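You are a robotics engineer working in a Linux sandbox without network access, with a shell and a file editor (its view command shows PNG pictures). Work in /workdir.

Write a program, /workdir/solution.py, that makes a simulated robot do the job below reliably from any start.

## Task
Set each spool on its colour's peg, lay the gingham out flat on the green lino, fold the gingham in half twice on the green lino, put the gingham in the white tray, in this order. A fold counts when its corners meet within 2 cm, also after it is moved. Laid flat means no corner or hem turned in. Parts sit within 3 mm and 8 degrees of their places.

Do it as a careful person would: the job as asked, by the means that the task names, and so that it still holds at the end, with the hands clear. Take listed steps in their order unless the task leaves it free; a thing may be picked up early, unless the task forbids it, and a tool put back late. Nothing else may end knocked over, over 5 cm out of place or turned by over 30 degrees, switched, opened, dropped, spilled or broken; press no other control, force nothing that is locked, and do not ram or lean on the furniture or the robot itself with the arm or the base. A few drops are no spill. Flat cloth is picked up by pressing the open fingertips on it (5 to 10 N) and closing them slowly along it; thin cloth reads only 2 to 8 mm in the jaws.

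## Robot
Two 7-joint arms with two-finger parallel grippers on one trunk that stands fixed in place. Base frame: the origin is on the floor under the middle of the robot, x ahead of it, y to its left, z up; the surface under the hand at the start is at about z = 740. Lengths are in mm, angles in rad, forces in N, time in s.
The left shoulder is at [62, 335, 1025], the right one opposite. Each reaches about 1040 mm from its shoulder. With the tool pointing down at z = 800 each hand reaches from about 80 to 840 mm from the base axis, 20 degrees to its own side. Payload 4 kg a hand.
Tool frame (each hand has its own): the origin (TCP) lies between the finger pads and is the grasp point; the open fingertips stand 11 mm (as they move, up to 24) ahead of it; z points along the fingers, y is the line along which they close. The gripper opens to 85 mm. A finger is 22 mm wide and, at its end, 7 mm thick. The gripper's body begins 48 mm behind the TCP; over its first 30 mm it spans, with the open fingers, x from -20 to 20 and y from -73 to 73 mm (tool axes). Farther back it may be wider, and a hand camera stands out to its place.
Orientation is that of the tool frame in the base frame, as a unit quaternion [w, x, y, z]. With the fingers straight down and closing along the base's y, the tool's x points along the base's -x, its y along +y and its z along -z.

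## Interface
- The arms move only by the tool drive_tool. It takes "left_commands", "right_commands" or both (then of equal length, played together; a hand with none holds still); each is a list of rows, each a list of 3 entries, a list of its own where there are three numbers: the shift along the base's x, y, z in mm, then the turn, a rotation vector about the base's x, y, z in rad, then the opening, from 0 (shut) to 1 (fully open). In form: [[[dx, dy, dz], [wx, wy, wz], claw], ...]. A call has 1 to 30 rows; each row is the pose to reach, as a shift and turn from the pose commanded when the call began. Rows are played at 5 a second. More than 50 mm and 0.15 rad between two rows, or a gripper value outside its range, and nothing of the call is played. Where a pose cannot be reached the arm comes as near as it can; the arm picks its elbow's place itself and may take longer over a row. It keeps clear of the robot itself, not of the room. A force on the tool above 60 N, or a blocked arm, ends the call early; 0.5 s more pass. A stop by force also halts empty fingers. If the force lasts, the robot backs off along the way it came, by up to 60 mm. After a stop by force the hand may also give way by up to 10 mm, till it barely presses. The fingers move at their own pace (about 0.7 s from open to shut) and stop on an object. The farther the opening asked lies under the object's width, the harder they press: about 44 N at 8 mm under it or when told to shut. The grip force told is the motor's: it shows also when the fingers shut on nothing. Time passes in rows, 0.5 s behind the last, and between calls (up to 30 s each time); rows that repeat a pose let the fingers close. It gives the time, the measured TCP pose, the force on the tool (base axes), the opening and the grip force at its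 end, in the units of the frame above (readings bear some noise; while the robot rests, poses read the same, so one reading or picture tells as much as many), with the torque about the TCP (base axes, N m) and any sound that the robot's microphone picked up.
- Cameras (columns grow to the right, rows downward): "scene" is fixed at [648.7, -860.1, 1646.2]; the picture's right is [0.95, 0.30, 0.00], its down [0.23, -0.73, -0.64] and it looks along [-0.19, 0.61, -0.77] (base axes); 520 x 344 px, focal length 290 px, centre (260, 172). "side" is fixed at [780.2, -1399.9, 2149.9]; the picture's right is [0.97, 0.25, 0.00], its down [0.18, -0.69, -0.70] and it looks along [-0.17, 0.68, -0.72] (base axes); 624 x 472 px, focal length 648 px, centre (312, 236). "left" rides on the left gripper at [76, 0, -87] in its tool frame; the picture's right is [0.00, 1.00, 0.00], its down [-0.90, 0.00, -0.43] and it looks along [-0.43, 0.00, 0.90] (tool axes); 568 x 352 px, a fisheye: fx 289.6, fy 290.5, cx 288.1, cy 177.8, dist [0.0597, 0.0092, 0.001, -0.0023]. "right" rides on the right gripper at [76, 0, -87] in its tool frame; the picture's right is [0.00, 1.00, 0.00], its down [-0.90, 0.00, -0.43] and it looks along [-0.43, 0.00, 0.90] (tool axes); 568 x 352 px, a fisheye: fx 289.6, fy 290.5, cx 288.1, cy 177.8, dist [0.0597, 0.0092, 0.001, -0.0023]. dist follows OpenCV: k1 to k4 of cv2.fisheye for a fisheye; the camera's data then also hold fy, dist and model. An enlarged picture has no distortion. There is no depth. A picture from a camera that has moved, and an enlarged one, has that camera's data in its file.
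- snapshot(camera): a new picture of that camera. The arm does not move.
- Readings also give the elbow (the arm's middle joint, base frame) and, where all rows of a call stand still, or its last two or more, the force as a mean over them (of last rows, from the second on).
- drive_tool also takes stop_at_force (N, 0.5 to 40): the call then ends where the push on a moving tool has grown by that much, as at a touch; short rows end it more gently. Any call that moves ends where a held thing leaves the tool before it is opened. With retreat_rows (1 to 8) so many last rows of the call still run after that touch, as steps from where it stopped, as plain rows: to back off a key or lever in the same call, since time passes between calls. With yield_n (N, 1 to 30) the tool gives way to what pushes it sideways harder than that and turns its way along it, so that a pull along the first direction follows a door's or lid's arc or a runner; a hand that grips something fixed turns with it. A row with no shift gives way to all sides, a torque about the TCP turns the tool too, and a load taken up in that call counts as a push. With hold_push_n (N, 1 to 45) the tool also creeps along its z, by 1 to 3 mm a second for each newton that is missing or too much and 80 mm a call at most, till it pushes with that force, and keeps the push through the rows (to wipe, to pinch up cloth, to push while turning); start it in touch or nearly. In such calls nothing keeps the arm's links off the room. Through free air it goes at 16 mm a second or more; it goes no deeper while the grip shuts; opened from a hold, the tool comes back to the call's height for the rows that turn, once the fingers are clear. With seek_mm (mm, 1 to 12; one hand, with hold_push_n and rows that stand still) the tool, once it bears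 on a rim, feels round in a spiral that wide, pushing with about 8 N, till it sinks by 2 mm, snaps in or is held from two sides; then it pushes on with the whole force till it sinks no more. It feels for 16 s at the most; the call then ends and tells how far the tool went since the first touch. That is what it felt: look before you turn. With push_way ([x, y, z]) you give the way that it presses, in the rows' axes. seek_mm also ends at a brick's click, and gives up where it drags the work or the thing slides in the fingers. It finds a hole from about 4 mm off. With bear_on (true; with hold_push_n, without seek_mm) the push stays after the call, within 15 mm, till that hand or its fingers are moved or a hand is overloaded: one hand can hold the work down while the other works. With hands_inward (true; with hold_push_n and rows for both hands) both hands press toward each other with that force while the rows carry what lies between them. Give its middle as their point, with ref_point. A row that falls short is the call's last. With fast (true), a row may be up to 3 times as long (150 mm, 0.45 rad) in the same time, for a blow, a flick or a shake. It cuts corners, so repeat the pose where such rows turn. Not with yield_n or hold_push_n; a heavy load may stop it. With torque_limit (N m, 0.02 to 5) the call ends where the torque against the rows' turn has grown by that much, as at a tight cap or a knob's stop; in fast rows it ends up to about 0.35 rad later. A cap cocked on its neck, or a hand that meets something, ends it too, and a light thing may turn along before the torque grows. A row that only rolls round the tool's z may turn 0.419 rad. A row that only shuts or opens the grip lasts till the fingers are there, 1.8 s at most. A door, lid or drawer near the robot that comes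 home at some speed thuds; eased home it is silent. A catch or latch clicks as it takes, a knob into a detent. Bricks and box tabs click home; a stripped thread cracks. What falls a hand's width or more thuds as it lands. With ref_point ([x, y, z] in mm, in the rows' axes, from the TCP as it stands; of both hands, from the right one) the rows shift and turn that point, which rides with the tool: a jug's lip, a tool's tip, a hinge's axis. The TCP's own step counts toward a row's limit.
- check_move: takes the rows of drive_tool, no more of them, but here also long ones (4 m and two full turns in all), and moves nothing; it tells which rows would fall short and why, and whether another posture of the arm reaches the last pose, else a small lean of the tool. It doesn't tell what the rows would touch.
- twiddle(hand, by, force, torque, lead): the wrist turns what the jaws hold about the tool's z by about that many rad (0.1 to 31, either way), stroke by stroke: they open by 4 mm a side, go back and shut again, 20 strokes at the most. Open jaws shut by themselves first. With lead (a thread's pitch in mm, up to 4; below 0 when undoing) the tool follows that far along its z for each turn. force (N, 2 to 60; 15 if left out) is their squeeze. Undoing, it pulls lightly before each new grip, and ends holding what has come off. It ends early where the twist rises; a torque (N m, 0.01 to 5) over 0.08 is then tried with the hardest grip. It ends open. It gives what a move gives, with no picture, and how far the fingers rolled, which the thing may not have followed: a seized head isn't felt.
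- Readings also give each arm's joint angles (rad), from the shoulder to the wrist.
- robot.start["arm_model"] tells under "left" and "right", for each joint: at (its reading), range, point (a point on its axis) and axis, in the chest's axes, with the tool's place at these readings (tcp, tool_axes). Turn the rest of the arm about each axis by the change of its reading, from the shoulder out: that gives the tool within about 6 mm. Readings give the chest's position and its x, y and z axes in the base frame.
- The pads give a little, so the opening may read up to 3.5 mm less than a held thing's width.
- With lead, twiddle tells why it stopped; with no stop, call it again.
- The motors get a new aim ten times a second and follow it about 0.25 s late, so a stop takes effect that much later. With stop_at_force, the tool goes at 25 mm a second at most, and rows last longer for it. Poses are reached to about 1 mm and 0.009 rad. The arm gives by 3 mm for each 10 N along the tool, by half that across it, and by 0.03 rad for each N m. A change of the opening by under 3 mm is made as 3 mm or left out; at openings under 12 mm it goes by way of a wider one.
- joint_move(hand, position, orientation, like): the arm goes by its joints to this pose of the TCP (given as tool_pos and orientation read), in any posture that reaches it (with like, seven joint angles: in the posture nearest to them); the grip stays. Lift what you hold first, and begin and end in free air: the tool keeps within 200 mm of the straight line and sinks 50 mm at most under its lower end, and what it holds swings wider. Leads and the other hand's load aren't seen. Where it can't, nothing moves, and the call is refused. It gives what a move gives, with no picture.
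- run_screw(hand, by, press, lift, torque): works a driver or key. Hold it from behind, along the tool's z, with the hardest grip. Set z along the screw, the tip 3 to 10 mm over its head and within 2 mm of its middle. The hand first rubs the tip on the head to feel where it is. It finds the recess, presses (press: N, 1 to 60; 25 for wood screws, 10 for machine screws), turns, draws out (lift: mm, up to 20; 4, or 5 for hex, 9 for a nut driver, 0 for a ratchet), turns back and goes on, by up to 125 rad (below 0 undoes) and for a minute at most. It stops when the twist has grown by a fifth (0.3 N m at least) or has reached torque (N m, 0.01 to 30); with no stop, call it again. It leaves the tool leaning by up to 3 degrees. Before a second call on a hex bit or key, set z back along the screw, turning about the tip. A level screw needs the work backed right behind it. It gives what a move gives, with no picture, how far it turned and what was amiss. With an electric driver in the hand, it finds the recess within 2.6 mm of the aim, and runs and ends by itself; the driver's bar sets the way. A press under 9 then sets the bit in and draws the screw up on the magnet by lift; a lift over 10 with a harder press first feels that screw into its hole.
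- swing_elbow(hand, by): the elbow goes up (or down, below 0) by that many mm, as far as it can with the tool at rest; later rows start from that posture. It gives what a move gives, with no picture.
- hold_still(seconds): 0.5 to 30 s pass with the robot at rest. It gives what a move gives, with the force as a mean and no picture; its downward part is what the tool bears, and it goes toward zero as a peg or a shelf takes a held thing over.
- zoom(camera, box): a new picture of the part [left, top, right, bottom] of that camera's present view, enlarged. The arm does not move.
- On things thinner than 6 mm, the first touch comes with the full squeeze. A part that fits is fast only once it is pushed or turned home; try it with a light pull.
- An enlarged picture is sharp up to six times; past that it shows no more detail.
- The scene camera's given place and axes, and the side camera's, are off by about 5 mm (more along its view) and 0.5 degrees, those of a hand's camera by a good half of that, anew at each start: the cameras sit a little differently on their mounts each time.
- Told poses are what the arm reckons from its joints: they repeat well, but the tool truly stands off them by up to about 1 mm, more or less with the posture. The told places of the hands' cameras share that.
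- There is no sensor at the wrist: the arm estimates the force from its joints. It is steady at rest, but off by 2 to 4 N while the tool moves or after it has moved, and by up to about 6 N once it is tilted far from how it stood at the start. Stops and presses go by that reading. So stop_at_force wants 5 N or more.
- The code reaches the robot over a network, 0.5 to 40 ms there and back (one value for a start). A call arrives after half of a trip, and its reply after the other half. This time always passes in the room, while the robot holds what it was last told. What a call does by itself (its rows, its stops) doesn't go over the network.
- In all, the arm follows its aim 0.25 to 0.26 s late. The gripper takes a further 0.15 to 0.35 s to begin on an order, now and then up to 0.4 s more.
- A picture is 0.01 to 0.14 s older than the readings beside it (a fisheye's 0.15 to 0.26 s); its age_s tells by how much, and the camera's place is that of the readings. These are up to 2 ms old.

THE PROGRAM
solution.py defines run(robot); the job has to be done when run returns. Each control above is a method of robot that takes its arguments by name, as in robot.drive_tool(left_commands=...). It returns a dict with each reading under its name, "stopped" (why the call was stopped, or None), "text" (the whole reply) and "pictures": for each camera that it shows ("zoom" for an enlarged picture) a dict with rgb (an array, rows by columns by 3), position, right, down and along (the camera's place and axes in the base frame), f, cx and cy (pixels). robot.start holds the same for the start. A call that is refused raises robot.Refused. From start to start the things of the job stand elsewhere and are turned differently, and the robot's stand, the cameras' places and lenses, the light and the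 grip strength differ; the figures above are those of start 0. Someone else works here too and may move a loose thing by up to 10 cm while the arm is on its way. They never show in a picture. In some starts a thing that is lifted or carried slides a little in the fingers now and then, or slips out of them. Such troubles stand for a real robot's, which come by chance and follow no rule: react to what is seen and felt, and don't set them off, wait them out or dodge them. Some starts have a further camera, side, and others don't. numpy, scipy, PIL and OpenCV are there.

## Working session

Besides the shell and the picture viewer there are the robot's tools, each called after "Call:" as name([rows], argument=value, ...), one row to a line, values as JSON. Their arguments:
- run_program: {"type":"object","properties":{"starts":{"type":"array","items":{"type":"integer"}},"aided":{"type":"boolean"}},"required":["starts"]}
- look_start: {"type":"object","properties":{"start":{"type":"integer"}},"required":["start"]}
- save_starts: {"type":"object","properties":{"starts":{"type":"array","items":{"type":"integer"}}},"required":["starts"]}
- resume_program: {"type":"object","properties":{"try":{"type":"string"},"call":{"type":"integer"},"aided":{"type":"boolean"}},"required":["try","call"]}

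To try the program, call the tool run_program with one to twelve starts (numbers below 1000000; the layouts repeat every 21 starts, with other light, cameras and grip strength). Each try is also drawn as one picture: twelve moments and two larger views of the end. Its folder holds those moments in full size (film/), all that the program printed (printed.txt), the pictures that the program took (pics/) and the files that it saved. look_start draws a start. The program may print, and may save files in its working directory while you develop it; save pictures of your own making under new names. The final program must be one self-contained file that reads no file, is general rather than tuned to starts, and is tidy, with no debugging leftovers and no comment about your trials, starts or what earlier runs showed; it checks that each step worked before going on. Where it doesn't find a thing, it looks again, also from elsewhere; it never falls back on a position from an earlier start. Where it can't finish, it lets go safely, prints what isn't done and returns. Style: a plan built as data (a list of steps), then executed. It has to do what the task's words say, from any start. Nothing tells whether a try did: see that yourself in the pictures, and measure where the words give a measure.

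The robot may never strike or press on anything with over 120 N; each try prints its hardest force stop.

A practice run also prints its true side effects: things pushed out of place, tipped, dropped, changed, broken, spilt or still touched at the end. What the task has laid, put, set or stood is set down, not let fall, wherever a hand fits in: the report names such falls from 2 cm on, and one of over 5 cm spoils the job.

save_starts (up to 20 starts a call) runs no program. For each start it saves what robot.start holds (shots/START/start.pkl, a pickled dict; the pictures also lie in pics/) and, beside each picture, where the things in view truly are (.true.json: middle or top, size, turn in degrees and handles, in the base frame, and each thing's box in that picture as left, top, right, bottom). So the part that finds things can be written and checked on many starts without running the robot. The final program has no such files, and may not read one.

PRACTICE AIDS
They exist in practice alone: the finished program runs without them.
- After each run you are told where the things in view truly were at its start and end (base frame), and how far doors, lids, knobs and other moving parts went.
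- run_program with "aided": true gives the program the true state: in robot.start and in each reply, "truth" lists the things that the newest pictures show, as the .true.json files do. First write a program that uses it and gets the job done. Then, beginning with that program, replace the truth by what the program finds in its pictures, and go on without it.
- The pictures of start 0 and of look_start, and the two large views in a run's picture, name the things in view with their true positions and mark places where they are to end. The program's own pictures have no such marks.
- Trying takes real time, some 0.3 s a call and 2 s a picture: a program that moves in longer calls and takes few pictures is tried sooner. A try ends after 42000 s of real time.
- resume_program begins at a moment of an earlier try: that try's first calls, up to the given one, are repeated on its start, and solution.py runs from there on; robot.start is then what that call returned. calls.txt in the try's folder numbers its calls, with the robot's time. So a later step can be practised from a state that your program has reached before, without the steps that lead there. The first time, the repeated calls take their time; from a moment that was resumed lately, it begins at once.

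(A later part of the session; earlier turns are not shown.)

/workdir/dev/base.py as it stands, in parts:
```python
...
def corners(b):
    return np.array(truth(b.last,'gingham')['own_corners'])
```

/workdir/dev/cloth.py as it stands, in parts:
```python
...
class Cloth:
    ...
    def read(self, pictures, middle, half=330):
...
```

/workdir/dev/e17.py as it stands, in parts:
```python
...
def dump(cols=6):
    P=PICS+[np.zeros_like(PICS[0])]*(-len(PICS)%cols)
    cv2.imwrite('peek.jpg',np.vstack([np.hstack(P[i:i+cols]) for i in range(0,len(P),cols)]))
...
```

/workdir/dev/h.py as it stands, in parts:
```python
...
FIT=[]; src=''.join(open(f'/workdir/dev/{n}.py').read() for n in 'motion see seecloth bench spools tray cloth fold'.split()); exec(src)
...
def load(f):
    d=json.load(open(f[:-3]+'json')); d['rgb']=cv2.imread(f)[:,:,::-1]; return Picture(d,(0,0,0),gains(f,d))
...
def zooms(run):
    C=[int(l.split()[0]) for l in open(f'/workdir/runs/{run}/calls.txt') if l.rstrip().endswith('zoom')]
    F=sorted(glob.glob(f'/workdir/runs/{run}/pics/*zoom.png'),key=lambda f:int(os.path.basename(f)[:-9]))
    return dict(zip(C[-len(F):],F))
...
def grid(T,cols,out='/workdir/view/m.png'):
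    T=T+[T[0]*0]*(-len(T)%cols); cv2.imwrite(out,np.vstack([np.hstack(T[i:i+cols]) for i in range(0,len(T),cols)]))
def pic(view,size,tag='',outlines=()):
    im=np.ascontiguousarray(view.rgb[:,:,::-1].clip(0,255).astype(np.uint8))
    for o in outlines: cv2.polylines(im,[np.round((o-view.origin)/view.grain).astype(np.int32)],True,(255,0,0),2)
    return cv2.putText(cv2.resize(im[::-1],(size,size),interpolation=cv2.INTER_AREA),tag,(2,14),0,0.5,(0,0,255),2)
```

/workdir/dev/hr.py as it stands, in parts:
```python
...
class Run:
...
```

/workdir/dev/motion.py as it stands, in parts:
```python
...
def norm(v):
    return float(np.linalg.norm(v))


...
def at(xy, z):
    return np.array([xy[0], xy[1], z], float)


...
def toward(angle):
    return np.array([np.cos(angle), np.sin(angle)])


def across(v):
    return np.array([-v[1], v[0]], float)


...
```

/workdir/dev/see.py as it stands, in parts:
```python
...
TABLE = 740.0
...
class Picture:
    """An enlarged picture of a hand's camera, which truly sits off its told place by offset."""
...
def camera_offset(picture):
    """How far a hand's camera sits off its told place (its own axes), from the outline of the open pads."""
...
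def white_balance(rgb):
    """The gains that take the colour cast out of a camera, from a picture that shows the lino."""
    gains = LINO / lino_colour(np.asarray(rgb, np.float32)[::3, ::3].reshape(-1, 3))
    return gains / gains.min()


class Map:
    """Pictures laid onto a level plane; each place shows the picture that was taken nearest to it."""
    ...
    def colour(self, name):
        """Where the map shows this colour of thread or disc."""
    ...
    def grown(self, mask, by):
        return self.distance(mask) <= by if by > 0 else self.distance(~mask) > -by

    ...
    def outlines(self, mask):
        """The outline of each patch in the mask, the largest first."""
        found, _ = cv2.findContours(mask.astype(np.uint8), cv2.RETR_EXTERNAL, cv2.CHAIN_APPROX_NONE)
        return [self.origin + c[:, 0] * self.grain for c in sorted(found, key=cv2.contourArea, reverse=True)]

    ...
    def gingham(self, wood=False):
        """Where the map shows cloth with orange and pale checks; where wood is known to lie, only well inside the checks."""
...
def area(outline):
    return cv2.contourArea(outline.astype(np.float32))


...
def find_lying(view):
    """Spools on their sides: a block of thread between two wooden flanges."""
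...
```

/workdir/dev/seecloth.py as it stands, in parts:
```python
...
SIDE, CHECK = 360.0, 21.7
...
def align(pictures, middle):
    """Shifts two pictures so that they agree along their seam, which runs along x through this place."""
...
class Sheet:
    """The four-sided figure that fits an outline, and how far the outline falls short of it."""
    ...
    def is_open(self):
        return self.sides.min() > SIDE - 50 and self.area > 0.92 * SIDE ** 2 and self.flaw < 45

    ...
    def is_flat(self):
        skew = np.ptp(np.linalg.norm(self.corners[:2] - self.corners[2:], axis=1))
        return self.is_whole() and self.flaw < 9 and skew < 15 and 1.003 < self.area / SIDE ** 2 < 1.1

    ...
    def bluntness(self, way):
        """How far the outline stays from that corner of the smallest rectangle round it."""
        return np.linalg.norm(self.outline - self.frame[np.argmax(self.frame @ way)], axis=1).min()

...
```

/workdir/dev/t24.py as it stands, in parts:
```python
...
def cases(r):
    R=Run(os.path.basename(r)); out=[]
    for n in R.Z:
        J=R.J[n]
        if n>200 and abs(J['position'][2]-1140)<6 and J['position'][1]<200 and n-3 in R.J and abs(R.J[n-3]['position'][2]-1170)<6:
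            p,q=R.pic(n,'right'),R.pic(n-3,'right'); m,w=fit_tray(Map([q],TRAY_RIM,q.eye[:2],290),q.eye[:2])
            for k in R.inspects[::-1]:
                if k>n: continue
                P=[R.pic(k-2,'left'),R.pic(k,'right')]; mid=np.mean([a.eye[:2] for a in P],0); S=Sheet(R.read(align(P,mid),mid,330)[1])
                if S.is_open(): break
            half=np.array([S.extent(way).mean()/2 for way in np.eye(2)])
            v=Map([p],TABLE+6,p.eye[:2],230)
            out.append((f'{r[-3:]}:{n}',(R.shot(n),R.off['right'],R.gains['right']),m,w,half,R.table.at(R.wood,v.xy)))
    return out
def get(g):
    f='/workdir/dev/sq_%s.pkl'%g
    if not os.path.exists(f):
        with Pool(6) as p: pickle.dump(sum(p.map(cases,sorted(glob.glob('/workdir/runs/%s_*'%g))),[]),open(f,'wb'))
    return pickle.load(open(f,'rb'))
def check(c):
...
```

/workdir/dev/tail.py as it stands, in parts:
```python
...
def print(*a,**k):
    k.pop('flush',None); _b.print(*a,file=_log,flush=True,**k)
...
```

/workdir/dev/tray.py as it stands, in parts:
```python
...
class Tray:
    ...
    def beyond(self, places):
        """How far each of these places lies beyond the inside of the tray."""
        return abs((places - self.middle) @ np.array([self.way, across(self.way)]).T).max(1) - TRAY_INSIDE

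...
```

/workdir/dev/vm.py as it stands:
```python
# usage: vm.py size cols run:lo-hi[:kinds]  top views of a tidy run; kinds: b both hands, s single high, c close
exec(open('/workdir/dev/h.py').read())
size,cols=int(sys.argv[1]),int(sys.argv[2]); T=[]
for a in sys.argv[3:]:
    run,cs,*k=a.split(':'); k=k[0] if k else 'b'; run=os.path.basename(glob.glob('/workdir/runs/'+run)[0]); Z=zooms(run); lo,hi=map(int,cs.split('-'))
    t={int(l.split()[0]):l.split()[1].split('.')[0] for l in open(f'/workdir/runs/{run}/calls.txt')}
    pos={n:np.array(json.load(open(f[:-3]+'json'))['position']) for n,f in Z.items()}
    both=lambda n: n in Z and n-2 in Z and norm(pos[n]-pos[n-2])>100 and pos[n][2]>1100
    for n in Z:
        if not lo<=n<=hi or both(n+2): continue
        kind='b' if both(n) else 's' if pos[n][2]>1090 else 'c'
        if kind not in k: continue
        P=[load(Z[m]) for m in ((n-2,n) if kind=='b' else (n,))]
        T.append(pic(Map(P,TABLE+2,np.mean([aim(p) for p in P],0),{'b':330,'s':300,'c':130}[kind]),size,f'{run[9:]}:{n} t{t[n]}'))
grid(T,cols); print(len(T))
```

```bash
cd /workdir && cat > dev/t29.py <<'E'
exec(open('/workdir/dev/h.py').read())
run='249_start287'; Z=zooms(run); J={n:json.load(open(f[:-3]+'json')) for n,f in Z.items()}; K=sorted(Z)
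shot=lambda n:dict(J[n],rgb=cv2.imread(Z[n])[:,:,::-1]); g=white_balance(shot(K[0])['rgb']); off=camera_offset(Picture(shot(K[4]),np.zeros(3),g))
I=[]; xy=np.array([621.,247])
for n in K:
    if 1700<n<1790:
        p=Picture(shot(n),off,g); v=Map([p],TABLE+19,xy,90,0.5)
        if v.at(v.seen,xy)>0.5:
            s=Map([p],TABLE+19,xy,200); print(n,p.eye.round(),[q.xy.round() for q in find_lying(s)],s.at(s.grown(s.gingham(),-18),xy))
            I.append(pic(v,400,str(n),s.outlines(s.grown(s.grown(s.colour('black'),-3),3))[:4]))
grid(I[:8],4)
E
python3 dev/t29.py
```

```text
1715 [ 692.  255. 1116.] [array([621., 246.])] 1.0
1735 [ 396.  342. 1115.] [array([623., 251.])] 0.0
1741 [ 294.  214. 1065.] [array([622., 254.])] 0.0
1747 [ 499.  262. 1116.] [array([623., 250.])] 1.0
1753 [ 492.  256. 1115.] [array([623., 250.])] 1.0
1768 [ 692.  256. 1116.] [array([621., 246.])] 1.0
1788 [ 396.  343. 1116.] [array([624., 251.])] 0.0
```

View /workdir/view/m.png

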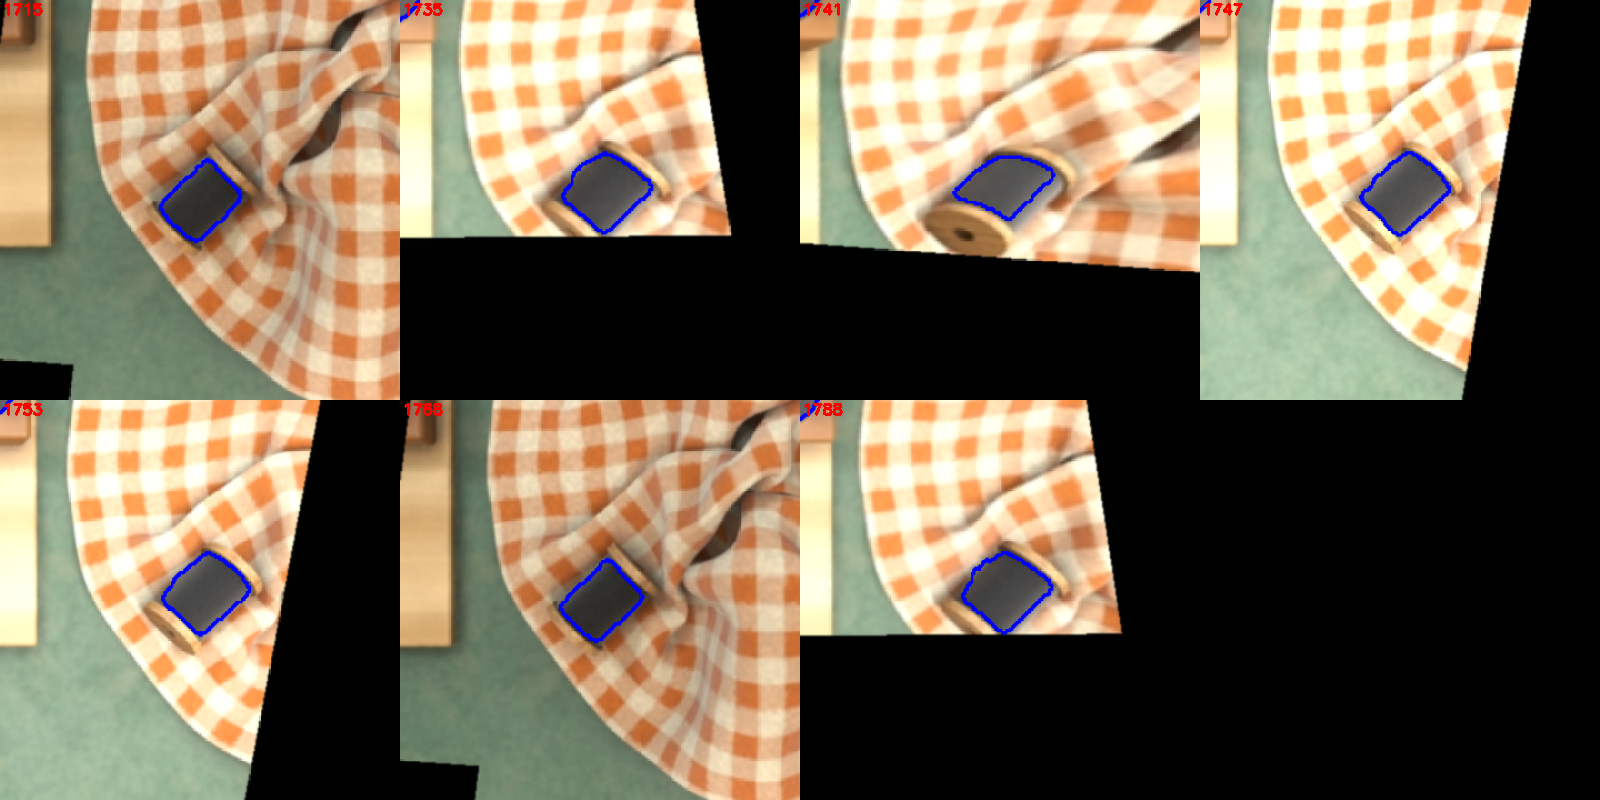

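```bash
cd /workdir && cat > dev/t30.py <<'E'
__name__='x'
exec(open('/workdir/dev/t24.py').read())
I=[]
for c in get(sys.argv[1]):
    tag=c[0]; p=Picture(*c[1]); fa=toward(-np.pi/2)
    try:
        tag,p,o,S,ex,T=check(c); O=[o]
        print(tag,'u %3.0f %3.0f v %3.0f %3.0f'%tuple(ex.ravel()),'flaw %.0f blunt %.0f'%(S.flaw,S.bluntness(fa+across(fa))),'slant',*['%.0f'%(q[-1]-q[0]) for q in S.sl],'beyond %.0f'%T.beyond(o).max(),'off',((S.middle-T.middle)@np.array([across(T.way),T.way]).T).round())
    except Trouble as e: print(tag,e); O=[]
    if tag[:3] in sys.argv[2]: I.append(pic(Map([p],TABLE+6,p.eye[:2],170,0.5),400,tag,O))
grid(I,4)
E
python3 dev/t30.py 249 289,293
```

```text
Traceback (most recent call last):
  File "/workdir/dev/t30.py", line 4, in <module>
    for c in get(sys.argv[1]):
             ~~~^^^^^^^^^^^^^
  File "<string>", line 24, in get
_pickle.PicklingError: Can't pickle <function cases at 0x7f2160d389a0>: import of module 'x' failed
```

View /workdir/view/m.png

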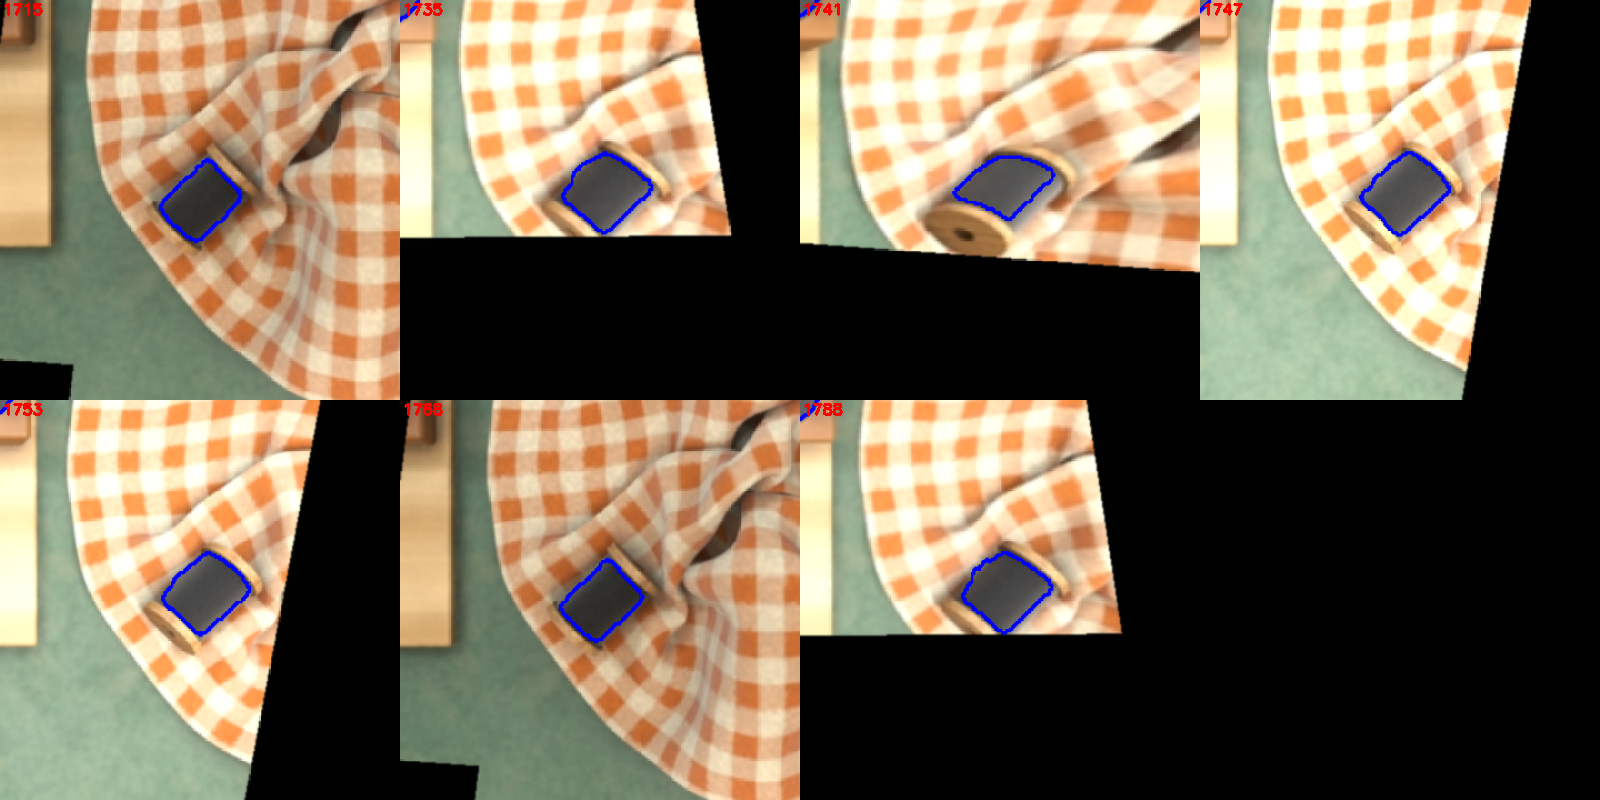

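```bash
cd /workdir && rm -f dev/sq_249.pkl && sed -i "s/^exec(open('\/workdir\/dev\/t24.py').read())/&; __name__='__main__'; cases.__module__='__main__'/" dev/t30.py && sed -i "s/    R=Run(os.path.basename(r)); out=\[\]/    out=[]\n    try: R=Run(os.path.basename(r))\n    except IndexError: return []/" dev/t24.py && time python3 dev/t30.py 249 289,293
```

```text
284:560 u   6   5 v   4   2 flaw 5 blunt 6 slant 1 -0 beyond 348 off [ -13. -377.]
284:590 u  -0   5 v  -1   1 flaw 8 blunt 7 slant -2 2 beyond -18 off [3. 5.]
286:985 u   7   9 v   8   2 flaw 6 blunt 7 slant 0 -3 beyond 365 off [  56. -388.]
286:1015 u   1   6 v   2   2 flaw 8 blunt 6 slant 3 -6 beyond -23 off [-1.  3.]
288:406 u   8   5 v   9   2 flaw 7 blunt 5 slant -5 -0 beyond 355 off [  16. -380.]
288:435 u   3   6 v   2  -0 flaw 7 blunt 7 slant -7 -0 beyond -28 off [-1.  2.]
289:396 u   8   6 v   5  10 flaw 8 blunt 5 slant 7 -3 beyond 400 off [   9. -429.]
289:427 u   3  10 v  -8  11 flaw 10 blunt 7 slant 8 -2 beyond -26 off [-1.  3.]
290:491 u   6   8 v   4   0 flaw 5 blunt 5 slant 1 -3 beyond 348 off [ -48. -374.]
290:521 u  -1   1 v   0   0 flaw 7 blunt 6 slant -3 -2 beyond -12 off [-2.  6.]
291:502 u   5   7 v   5   3 flaw 5 blunt 6 slant 3 -3 beyond 363 off [  -4. -380.]
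291:531 u   1   2 v   3  -1 flaw 8 blunt 6 slant -1 -6 beyond -25 off [3. 4.]
292:373 u   7  11 v   7   2 flaw 7 blunt 6 slant 2 -5 beyond 383 off [  38. -408.]
292:403 u   2   8 v   3   3 flaw 8 blunt 6 slant 5 -9 beyond -27 off [ 3. -1.]
293:427 u   7  11 v   7   6 flaw 10 blunt 6 slant 1 -4 beyond 357 off [ -42. -383.]
293:456 the folded gingham is not where it was
293:698 u   7   1 v   7   6 flaw 10 blunt 6 slant 5 -1 beyond 352 off [ -42. -382.]
293:728 u  -1  -8 v   8 -14 flaw 21 blunt 19 slant 3 -2 beyond -20 off [ 7. -1.]
294:438 u   7   9 v   4   2 flaw 5 blunt 6 slant 3 -4 beyond 364 off [  69. -381.]
294:469 u   2   3 v   1   1 flaw 6 blunt 6 slant -4 -2 beyond -27 off [-5. -1.]
295:380 u   9   6 v   2   2 flaw 6 blunt 3 slant 1 -0 beyond 350 off [ -49. -368.]
295:409 u   2  12 v  -2   4 flaw 9 blunt 8 slant 0 3 beyond -23 off [ 1. -1.]
real	0m12.052s
user	0m18.894s
sys	0m1.178s
```

View /workdir/view/m.png

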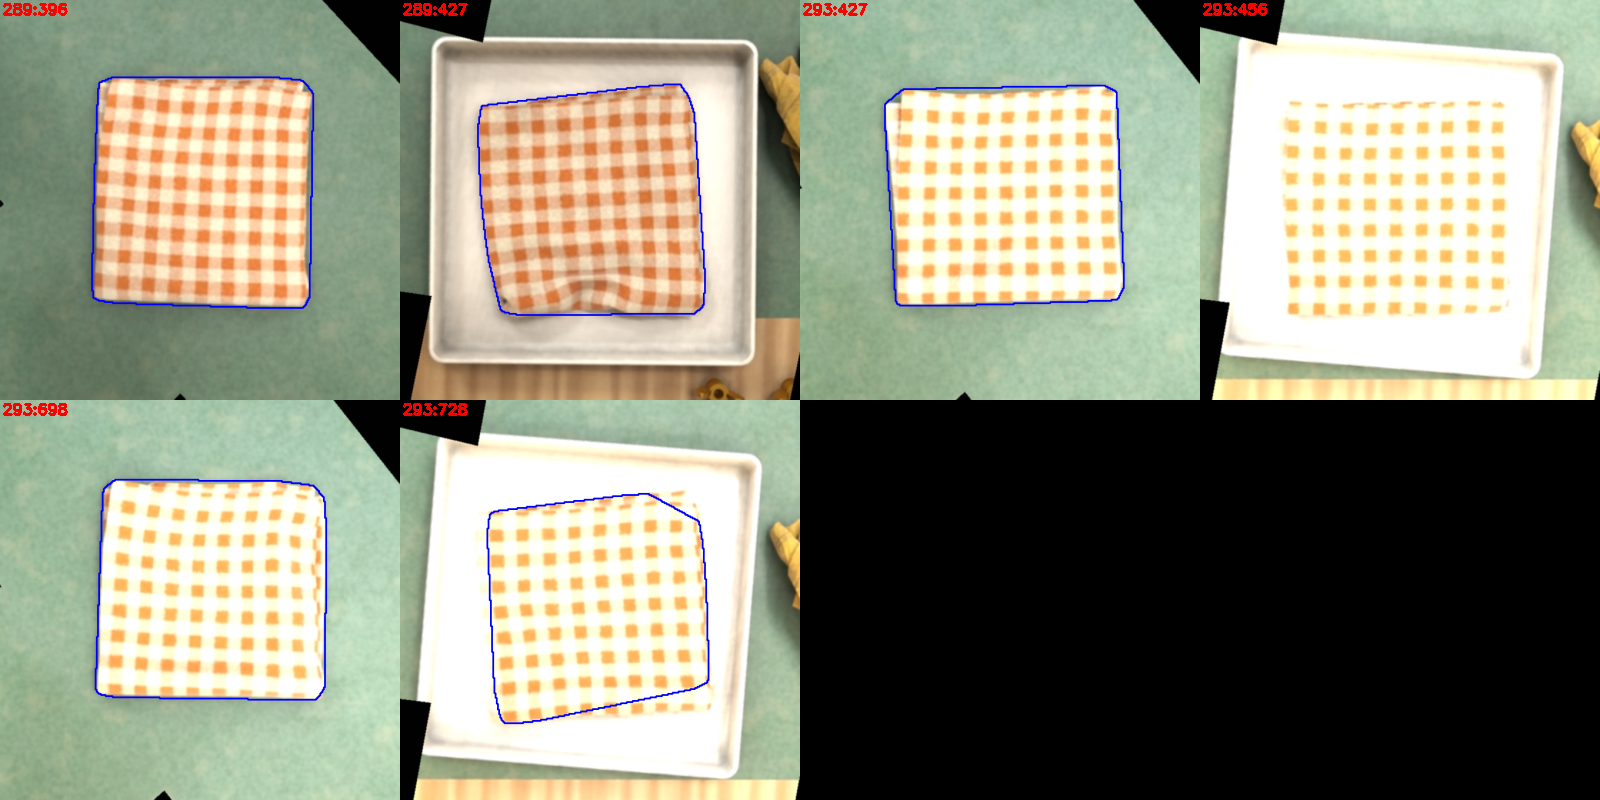

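```bash
cd /workdir && python3 dev/vm.py 235 8 '249_start285:100-940:bs'
```

```text
54
```

View /workdir/view/m.png

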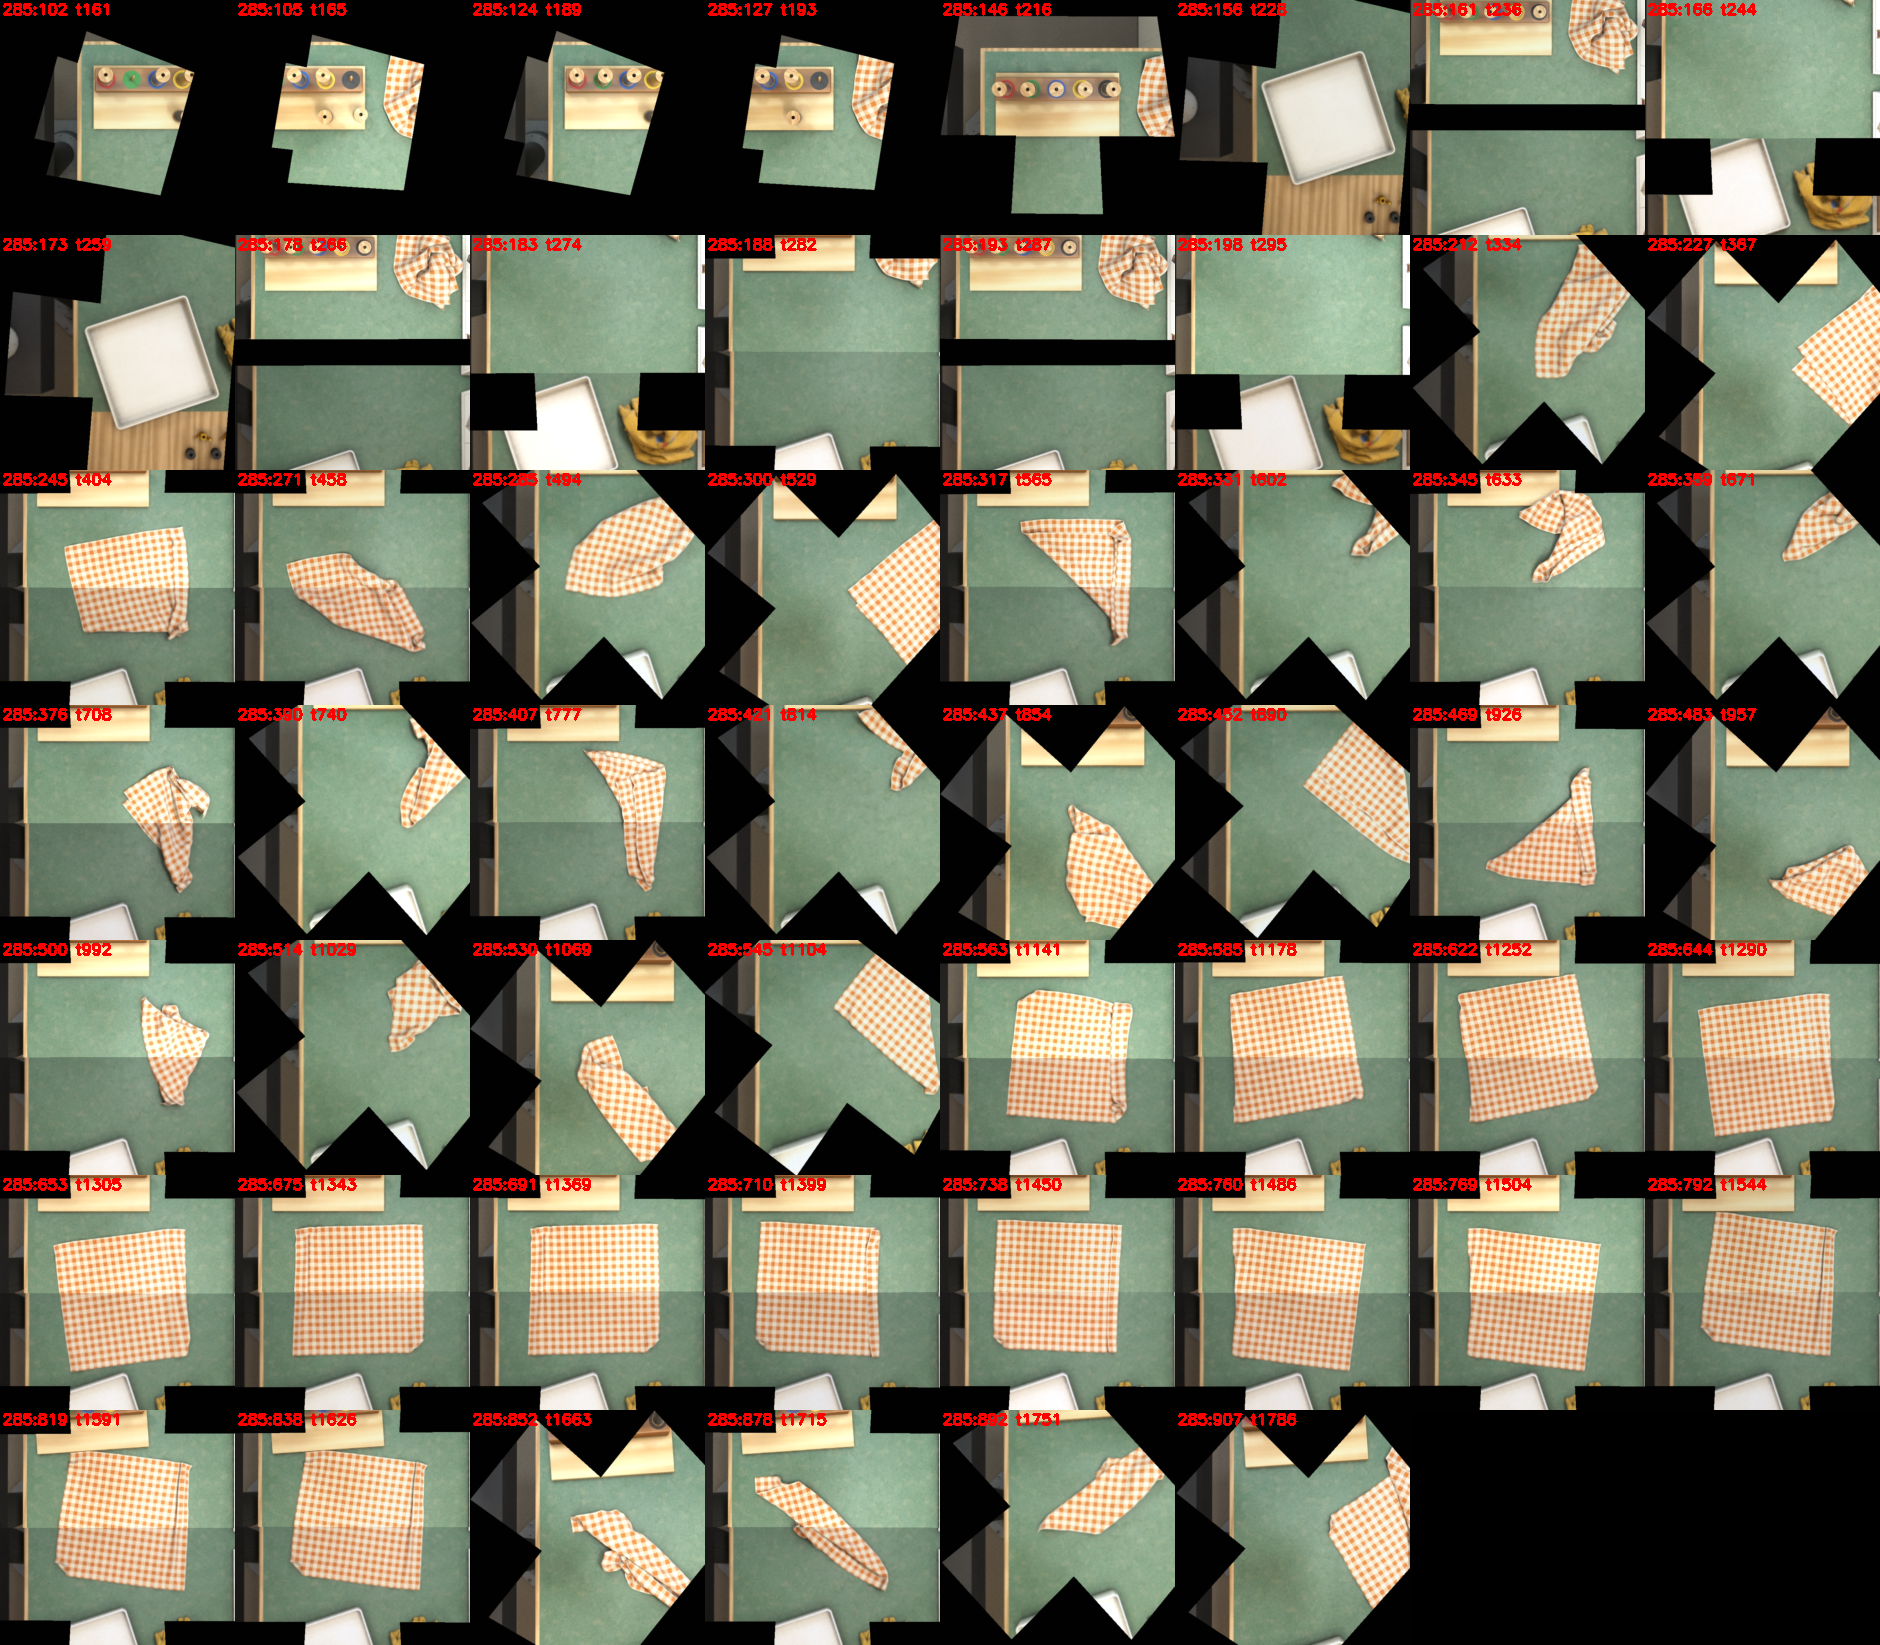

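```bash
cd /workdir && python3 dev/vm.py 210 9 '249_start286:190-960:bs' '249_start289:430-1004:bs'
```

```text
80
```

View /workdir/view/m.png

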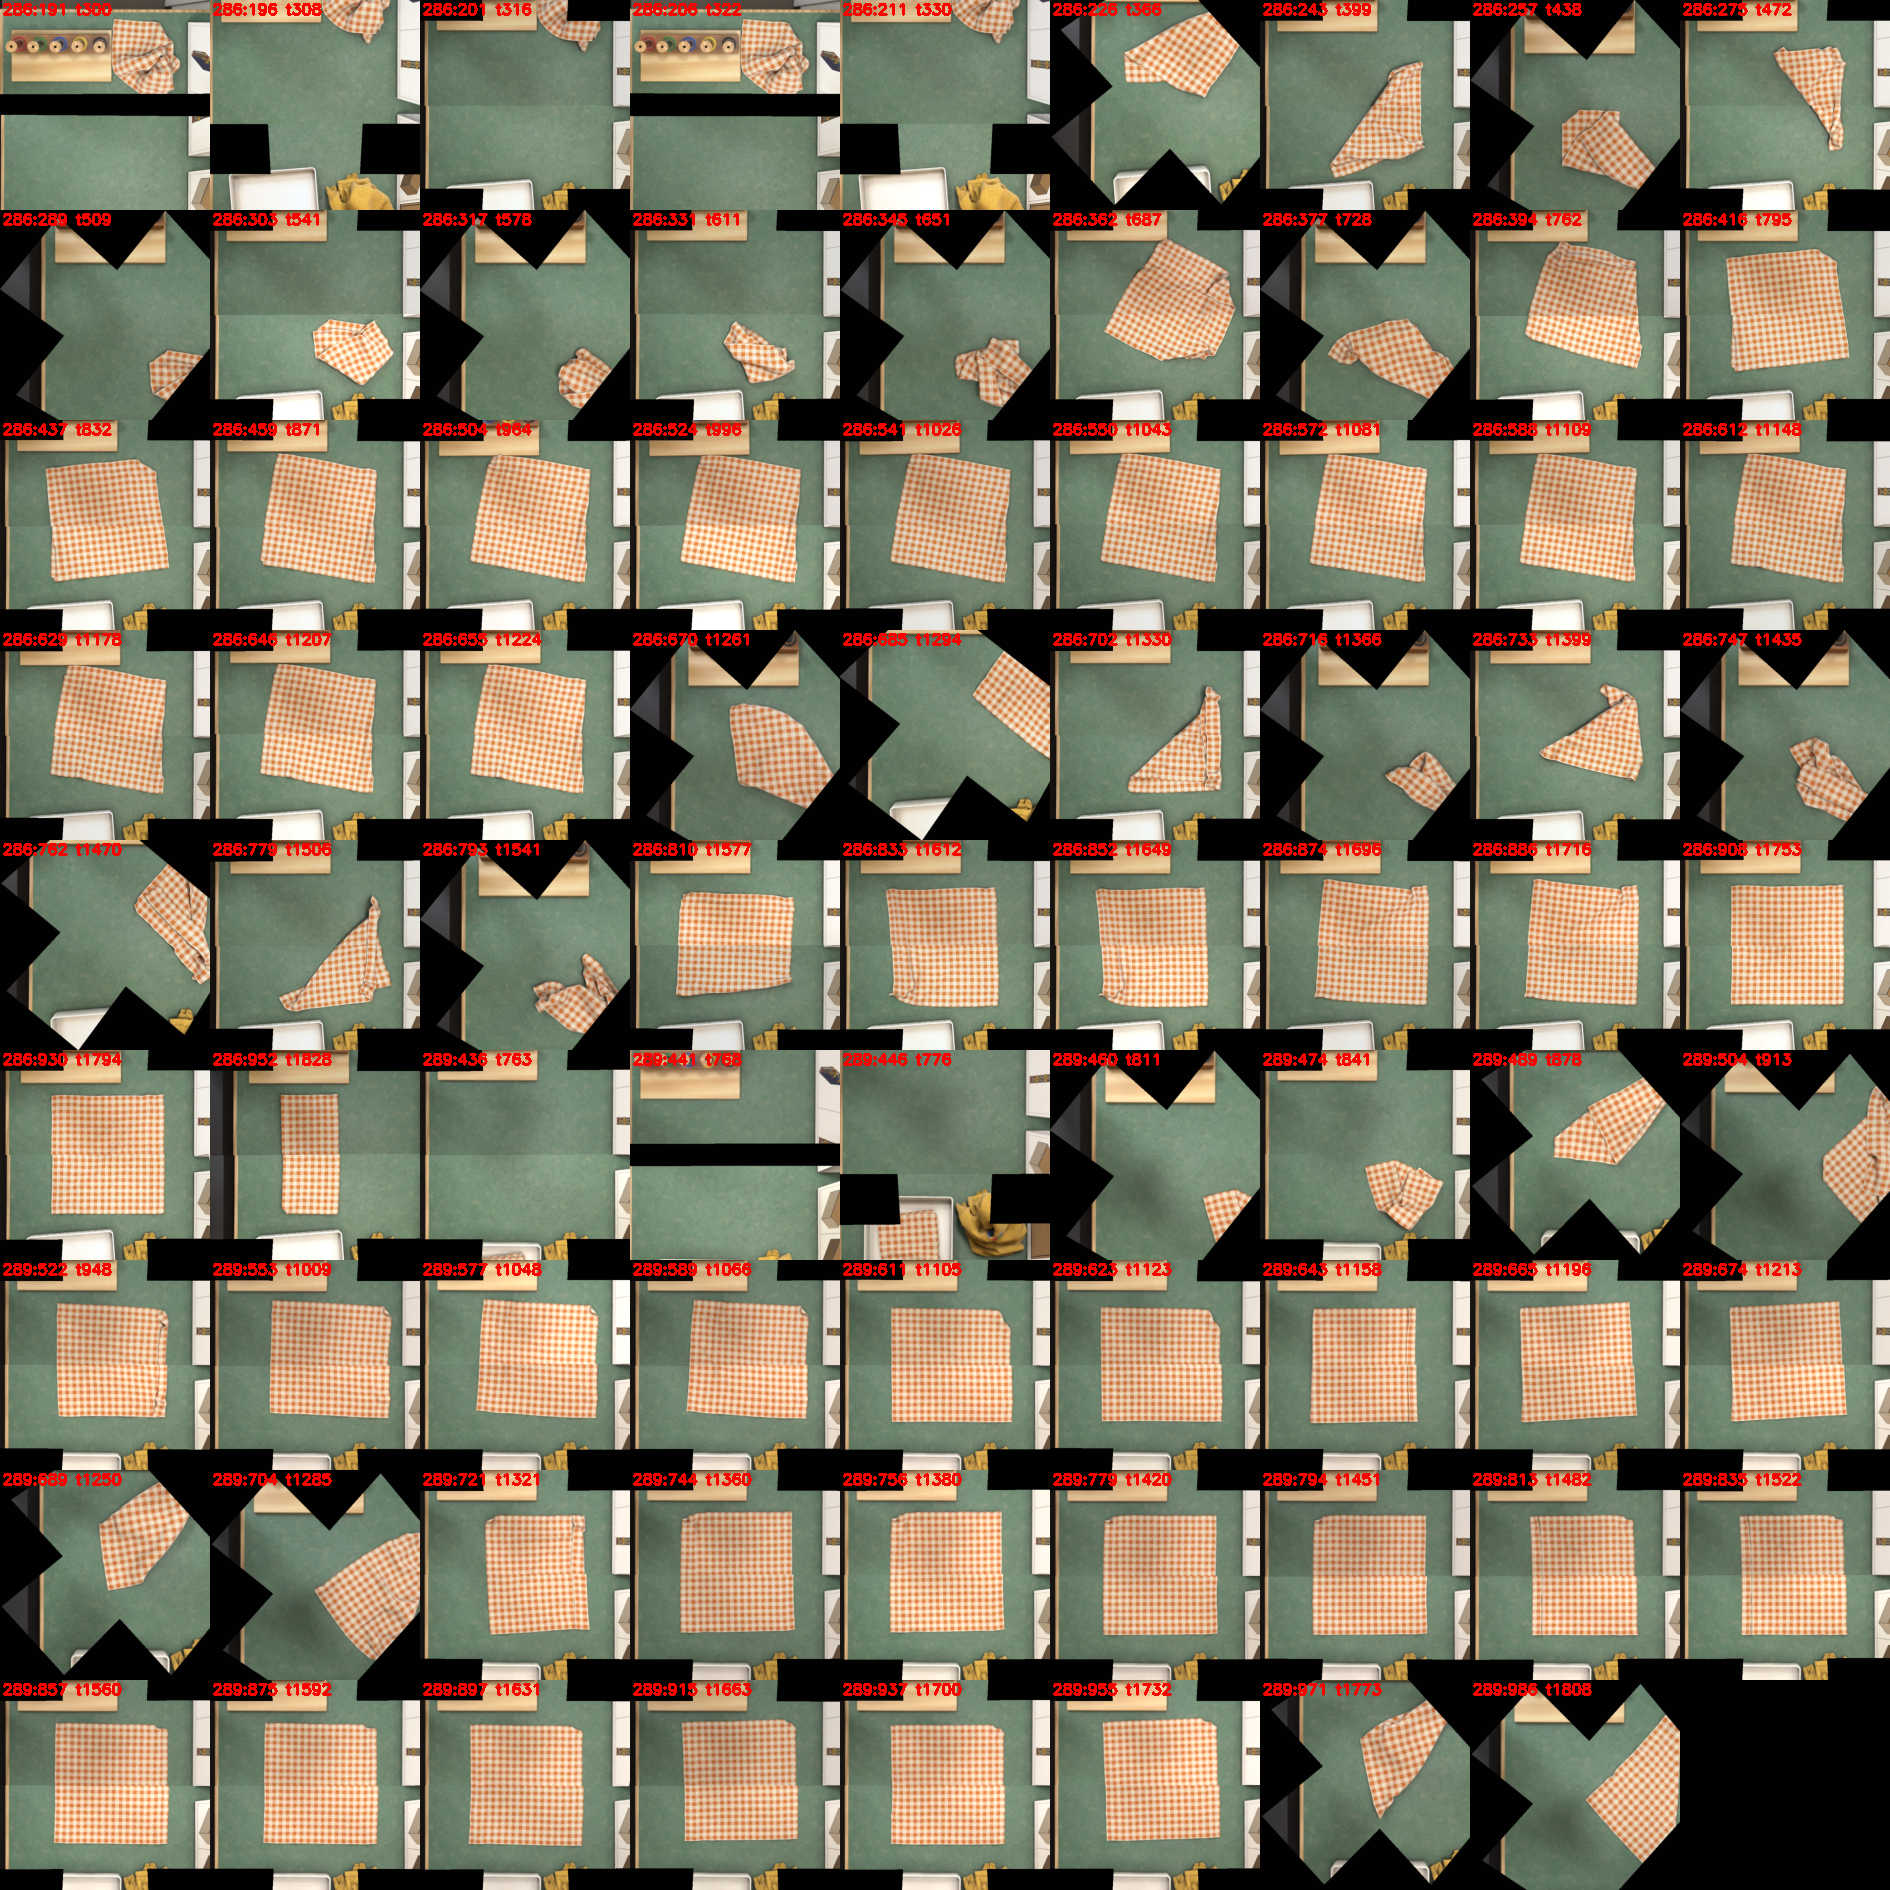

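```bash
cd /workdir && cat > dev/t31.py <<'E'
exec(open('/workdir/dev/hr.py').read())
from multiprocessing import Pool
import pickle
def one(r):
    out=[]
    try: R=Run(os.path.basename(r))
    except IndexError: return []
    for n in R.inspects:
        P=[R.pic(n-2,'left'),R.pic(n,'right')]; m=np.mean([p.eye[:2] for p in P],0); v,o=R.read(align(P,m),m,330)
        if o is None or area(o)<9000: continue
        out.append((f'{r[-3:]}:{n}',R.t[n],list(FIT),o))
    return out
f='/workdir/dev/ins_%s.pkl'%sys.argv[1]
if not os.path.exists(f):
    with Pool(6) as p: D=sum(p.map(one,sorted(glob.glob('/workdir/runs/%s_*'%sys.argv[1]))),[])
    pickle.dump(D,open(f,'wb'))
for tag,t,fit,o in pickle.load(open(f,'rb')):
    S=Sheet(o)
    if S.is_open() and S.flaw<13: print(tag,'t'+t,'%.1f %d %d'%tuple(fit),('F ' if S.is_flat() else '')+' '.join('%d'%round(s) for s in S.sides)+' fl%.1f sk%.0f a%.3f'%(S.flaw,np.ptp(np.linalg.norm(S.corners[:2]-S.corners[2:],axis=1)),S.area/SIDE**2))
E
time python3 dev/t31.py 249
```

```text
284:506 t934 1.0 0 2 F 358 378 355 379 fl5.6 sk6 a1.040
285:585 t1178 0.9 -1 1 375 353 322 365 fl6.9 sk38 a0.959
285:644 t1290 0.9 -1 2 345 359 370 362 fl8.5 sk21 a0.992
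285:653 t1305 0.9 -1 2 345 359 370 363 fl8.7 sk20 a0.992
285:760 t1486 0.9 -1 2 331 360 372 363 fl5.5 sk35 a0.979
285:769 t1504 0.9 -1 2 331 360 372 364 fl5.6 sk35 a0.979
286:459 t871 1.0 0 0 370 358 317 360 fl11.1 sk45 a0.944
286:541 t1026 1.0 0 1 372 360 319 361 fl12.8 sk34 a0.953
286:550 t1043 1.0 0 1 372 359 319 361 fl12.4 sk34 a0.952
286:572 t1081 1.0 1 1 368 356 314 364 fl10.8 sk41 a0.943
286:588 t1109 1.0 0 1 368 356 314 365 fl11.4 sk40 a0.943
286:612 t1148 1.0 0 1 363 358 318 364 fl12.4 sk50 a0.940
286:646 t1207 1.0 0 0 363 359 317 364 fl12.1 sk49 a0.940
286:655 t1224 1.0 0 0 363 359 317 364 fl11.8 sk49 a0.940
286:874 t1696 1.0 0 1 355 363 337 377 fl6.9 sk15 a0.989
286:886 t1716 1.0 0 1 356 363 337 377 fl7.1 sk14 a0.989
286:908 t1753 1.0 0 1 F 357 375 353 374 fl3.5 sk6 a1.027
286:930 t1794 1.0 0 0 F 357 376 353 375 fl3.4 sk6 a1.030
288:291 t519 1.0 2 -1 358 369 352 373 fl4.9 sk16 a1.016
288:331 t594 1.0 2 -1 F 360 378 358 379 fl4.2 sk2 a1.047
288:353 t636 1.0 2 -1 F 360 378 358 379 fl4.5 sk3 a1.049
289:322 t550 1.0 -1 3 F 356 367 355 378 fl5.4 sk12 a1.020
289:341 t583 1.0 -1 2 F 355 368 355 379 fl5.5 sk13 a1.023
289:665 t1196 1.0 -1 2 358 360 347 361 fl2.4 sk13 a0.981
289:674 t1213 1.0 -1 2 358 360 347 361 fl2.7 sk12 a0.980
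290:415 t789 0.9 1 1 F 360 375 357 380 fl6.3 sk3 a1.043
290:437 t826 1.0 1 1 F 360 376 358 380 fl6.3 sk3 a1.044
291:448 t853 1.0 -4 1 F 351 376 361 379 fl5.5 sk2 a1.034
292:298 t516 1.0 -1 1 F 359 375 352 377 fl7.1 sk2 a1.029
292:320 t558 1.0 -1 0 F 359 377 353 378 fl7.2 sk2 a1.033
293:374 t669 1.0 0 -1 F 374 354 376 357 fl3.5 sk9 a1.028
293:559 t1037 0.9 0 -2 339 359 362 359 fl11.7 sk25 a0.970
293:602 t1127 0.9 0 -2 338 360 364 356 fl6.0 sk29 a0.970
293:625 t1166 1.0 0 -1 F 373 357 379 359 fl4.0 sk3 a1.039
293:644 t1199 1.0 0 -1 F 373 357 379 359 fl4.1 sk4 a1.038
294:364 t653 1.0 0 3 F 356 376 358 378 fl5.6 sk1 a1.038
294:383 t687 1.0 0 3 F 356 376 357 378 fl5.7 sk0 a1.037
295:305 t548 1.0 2 2 F 355 371 357 378 fl5.2 sk7 a1.025
295:326 t591 1.0 2 1 F 355 372 357 378 fl5.4 sk8 a1.027
real	0m18.504s
user	0m34.937s
sys	0m0.845s
```

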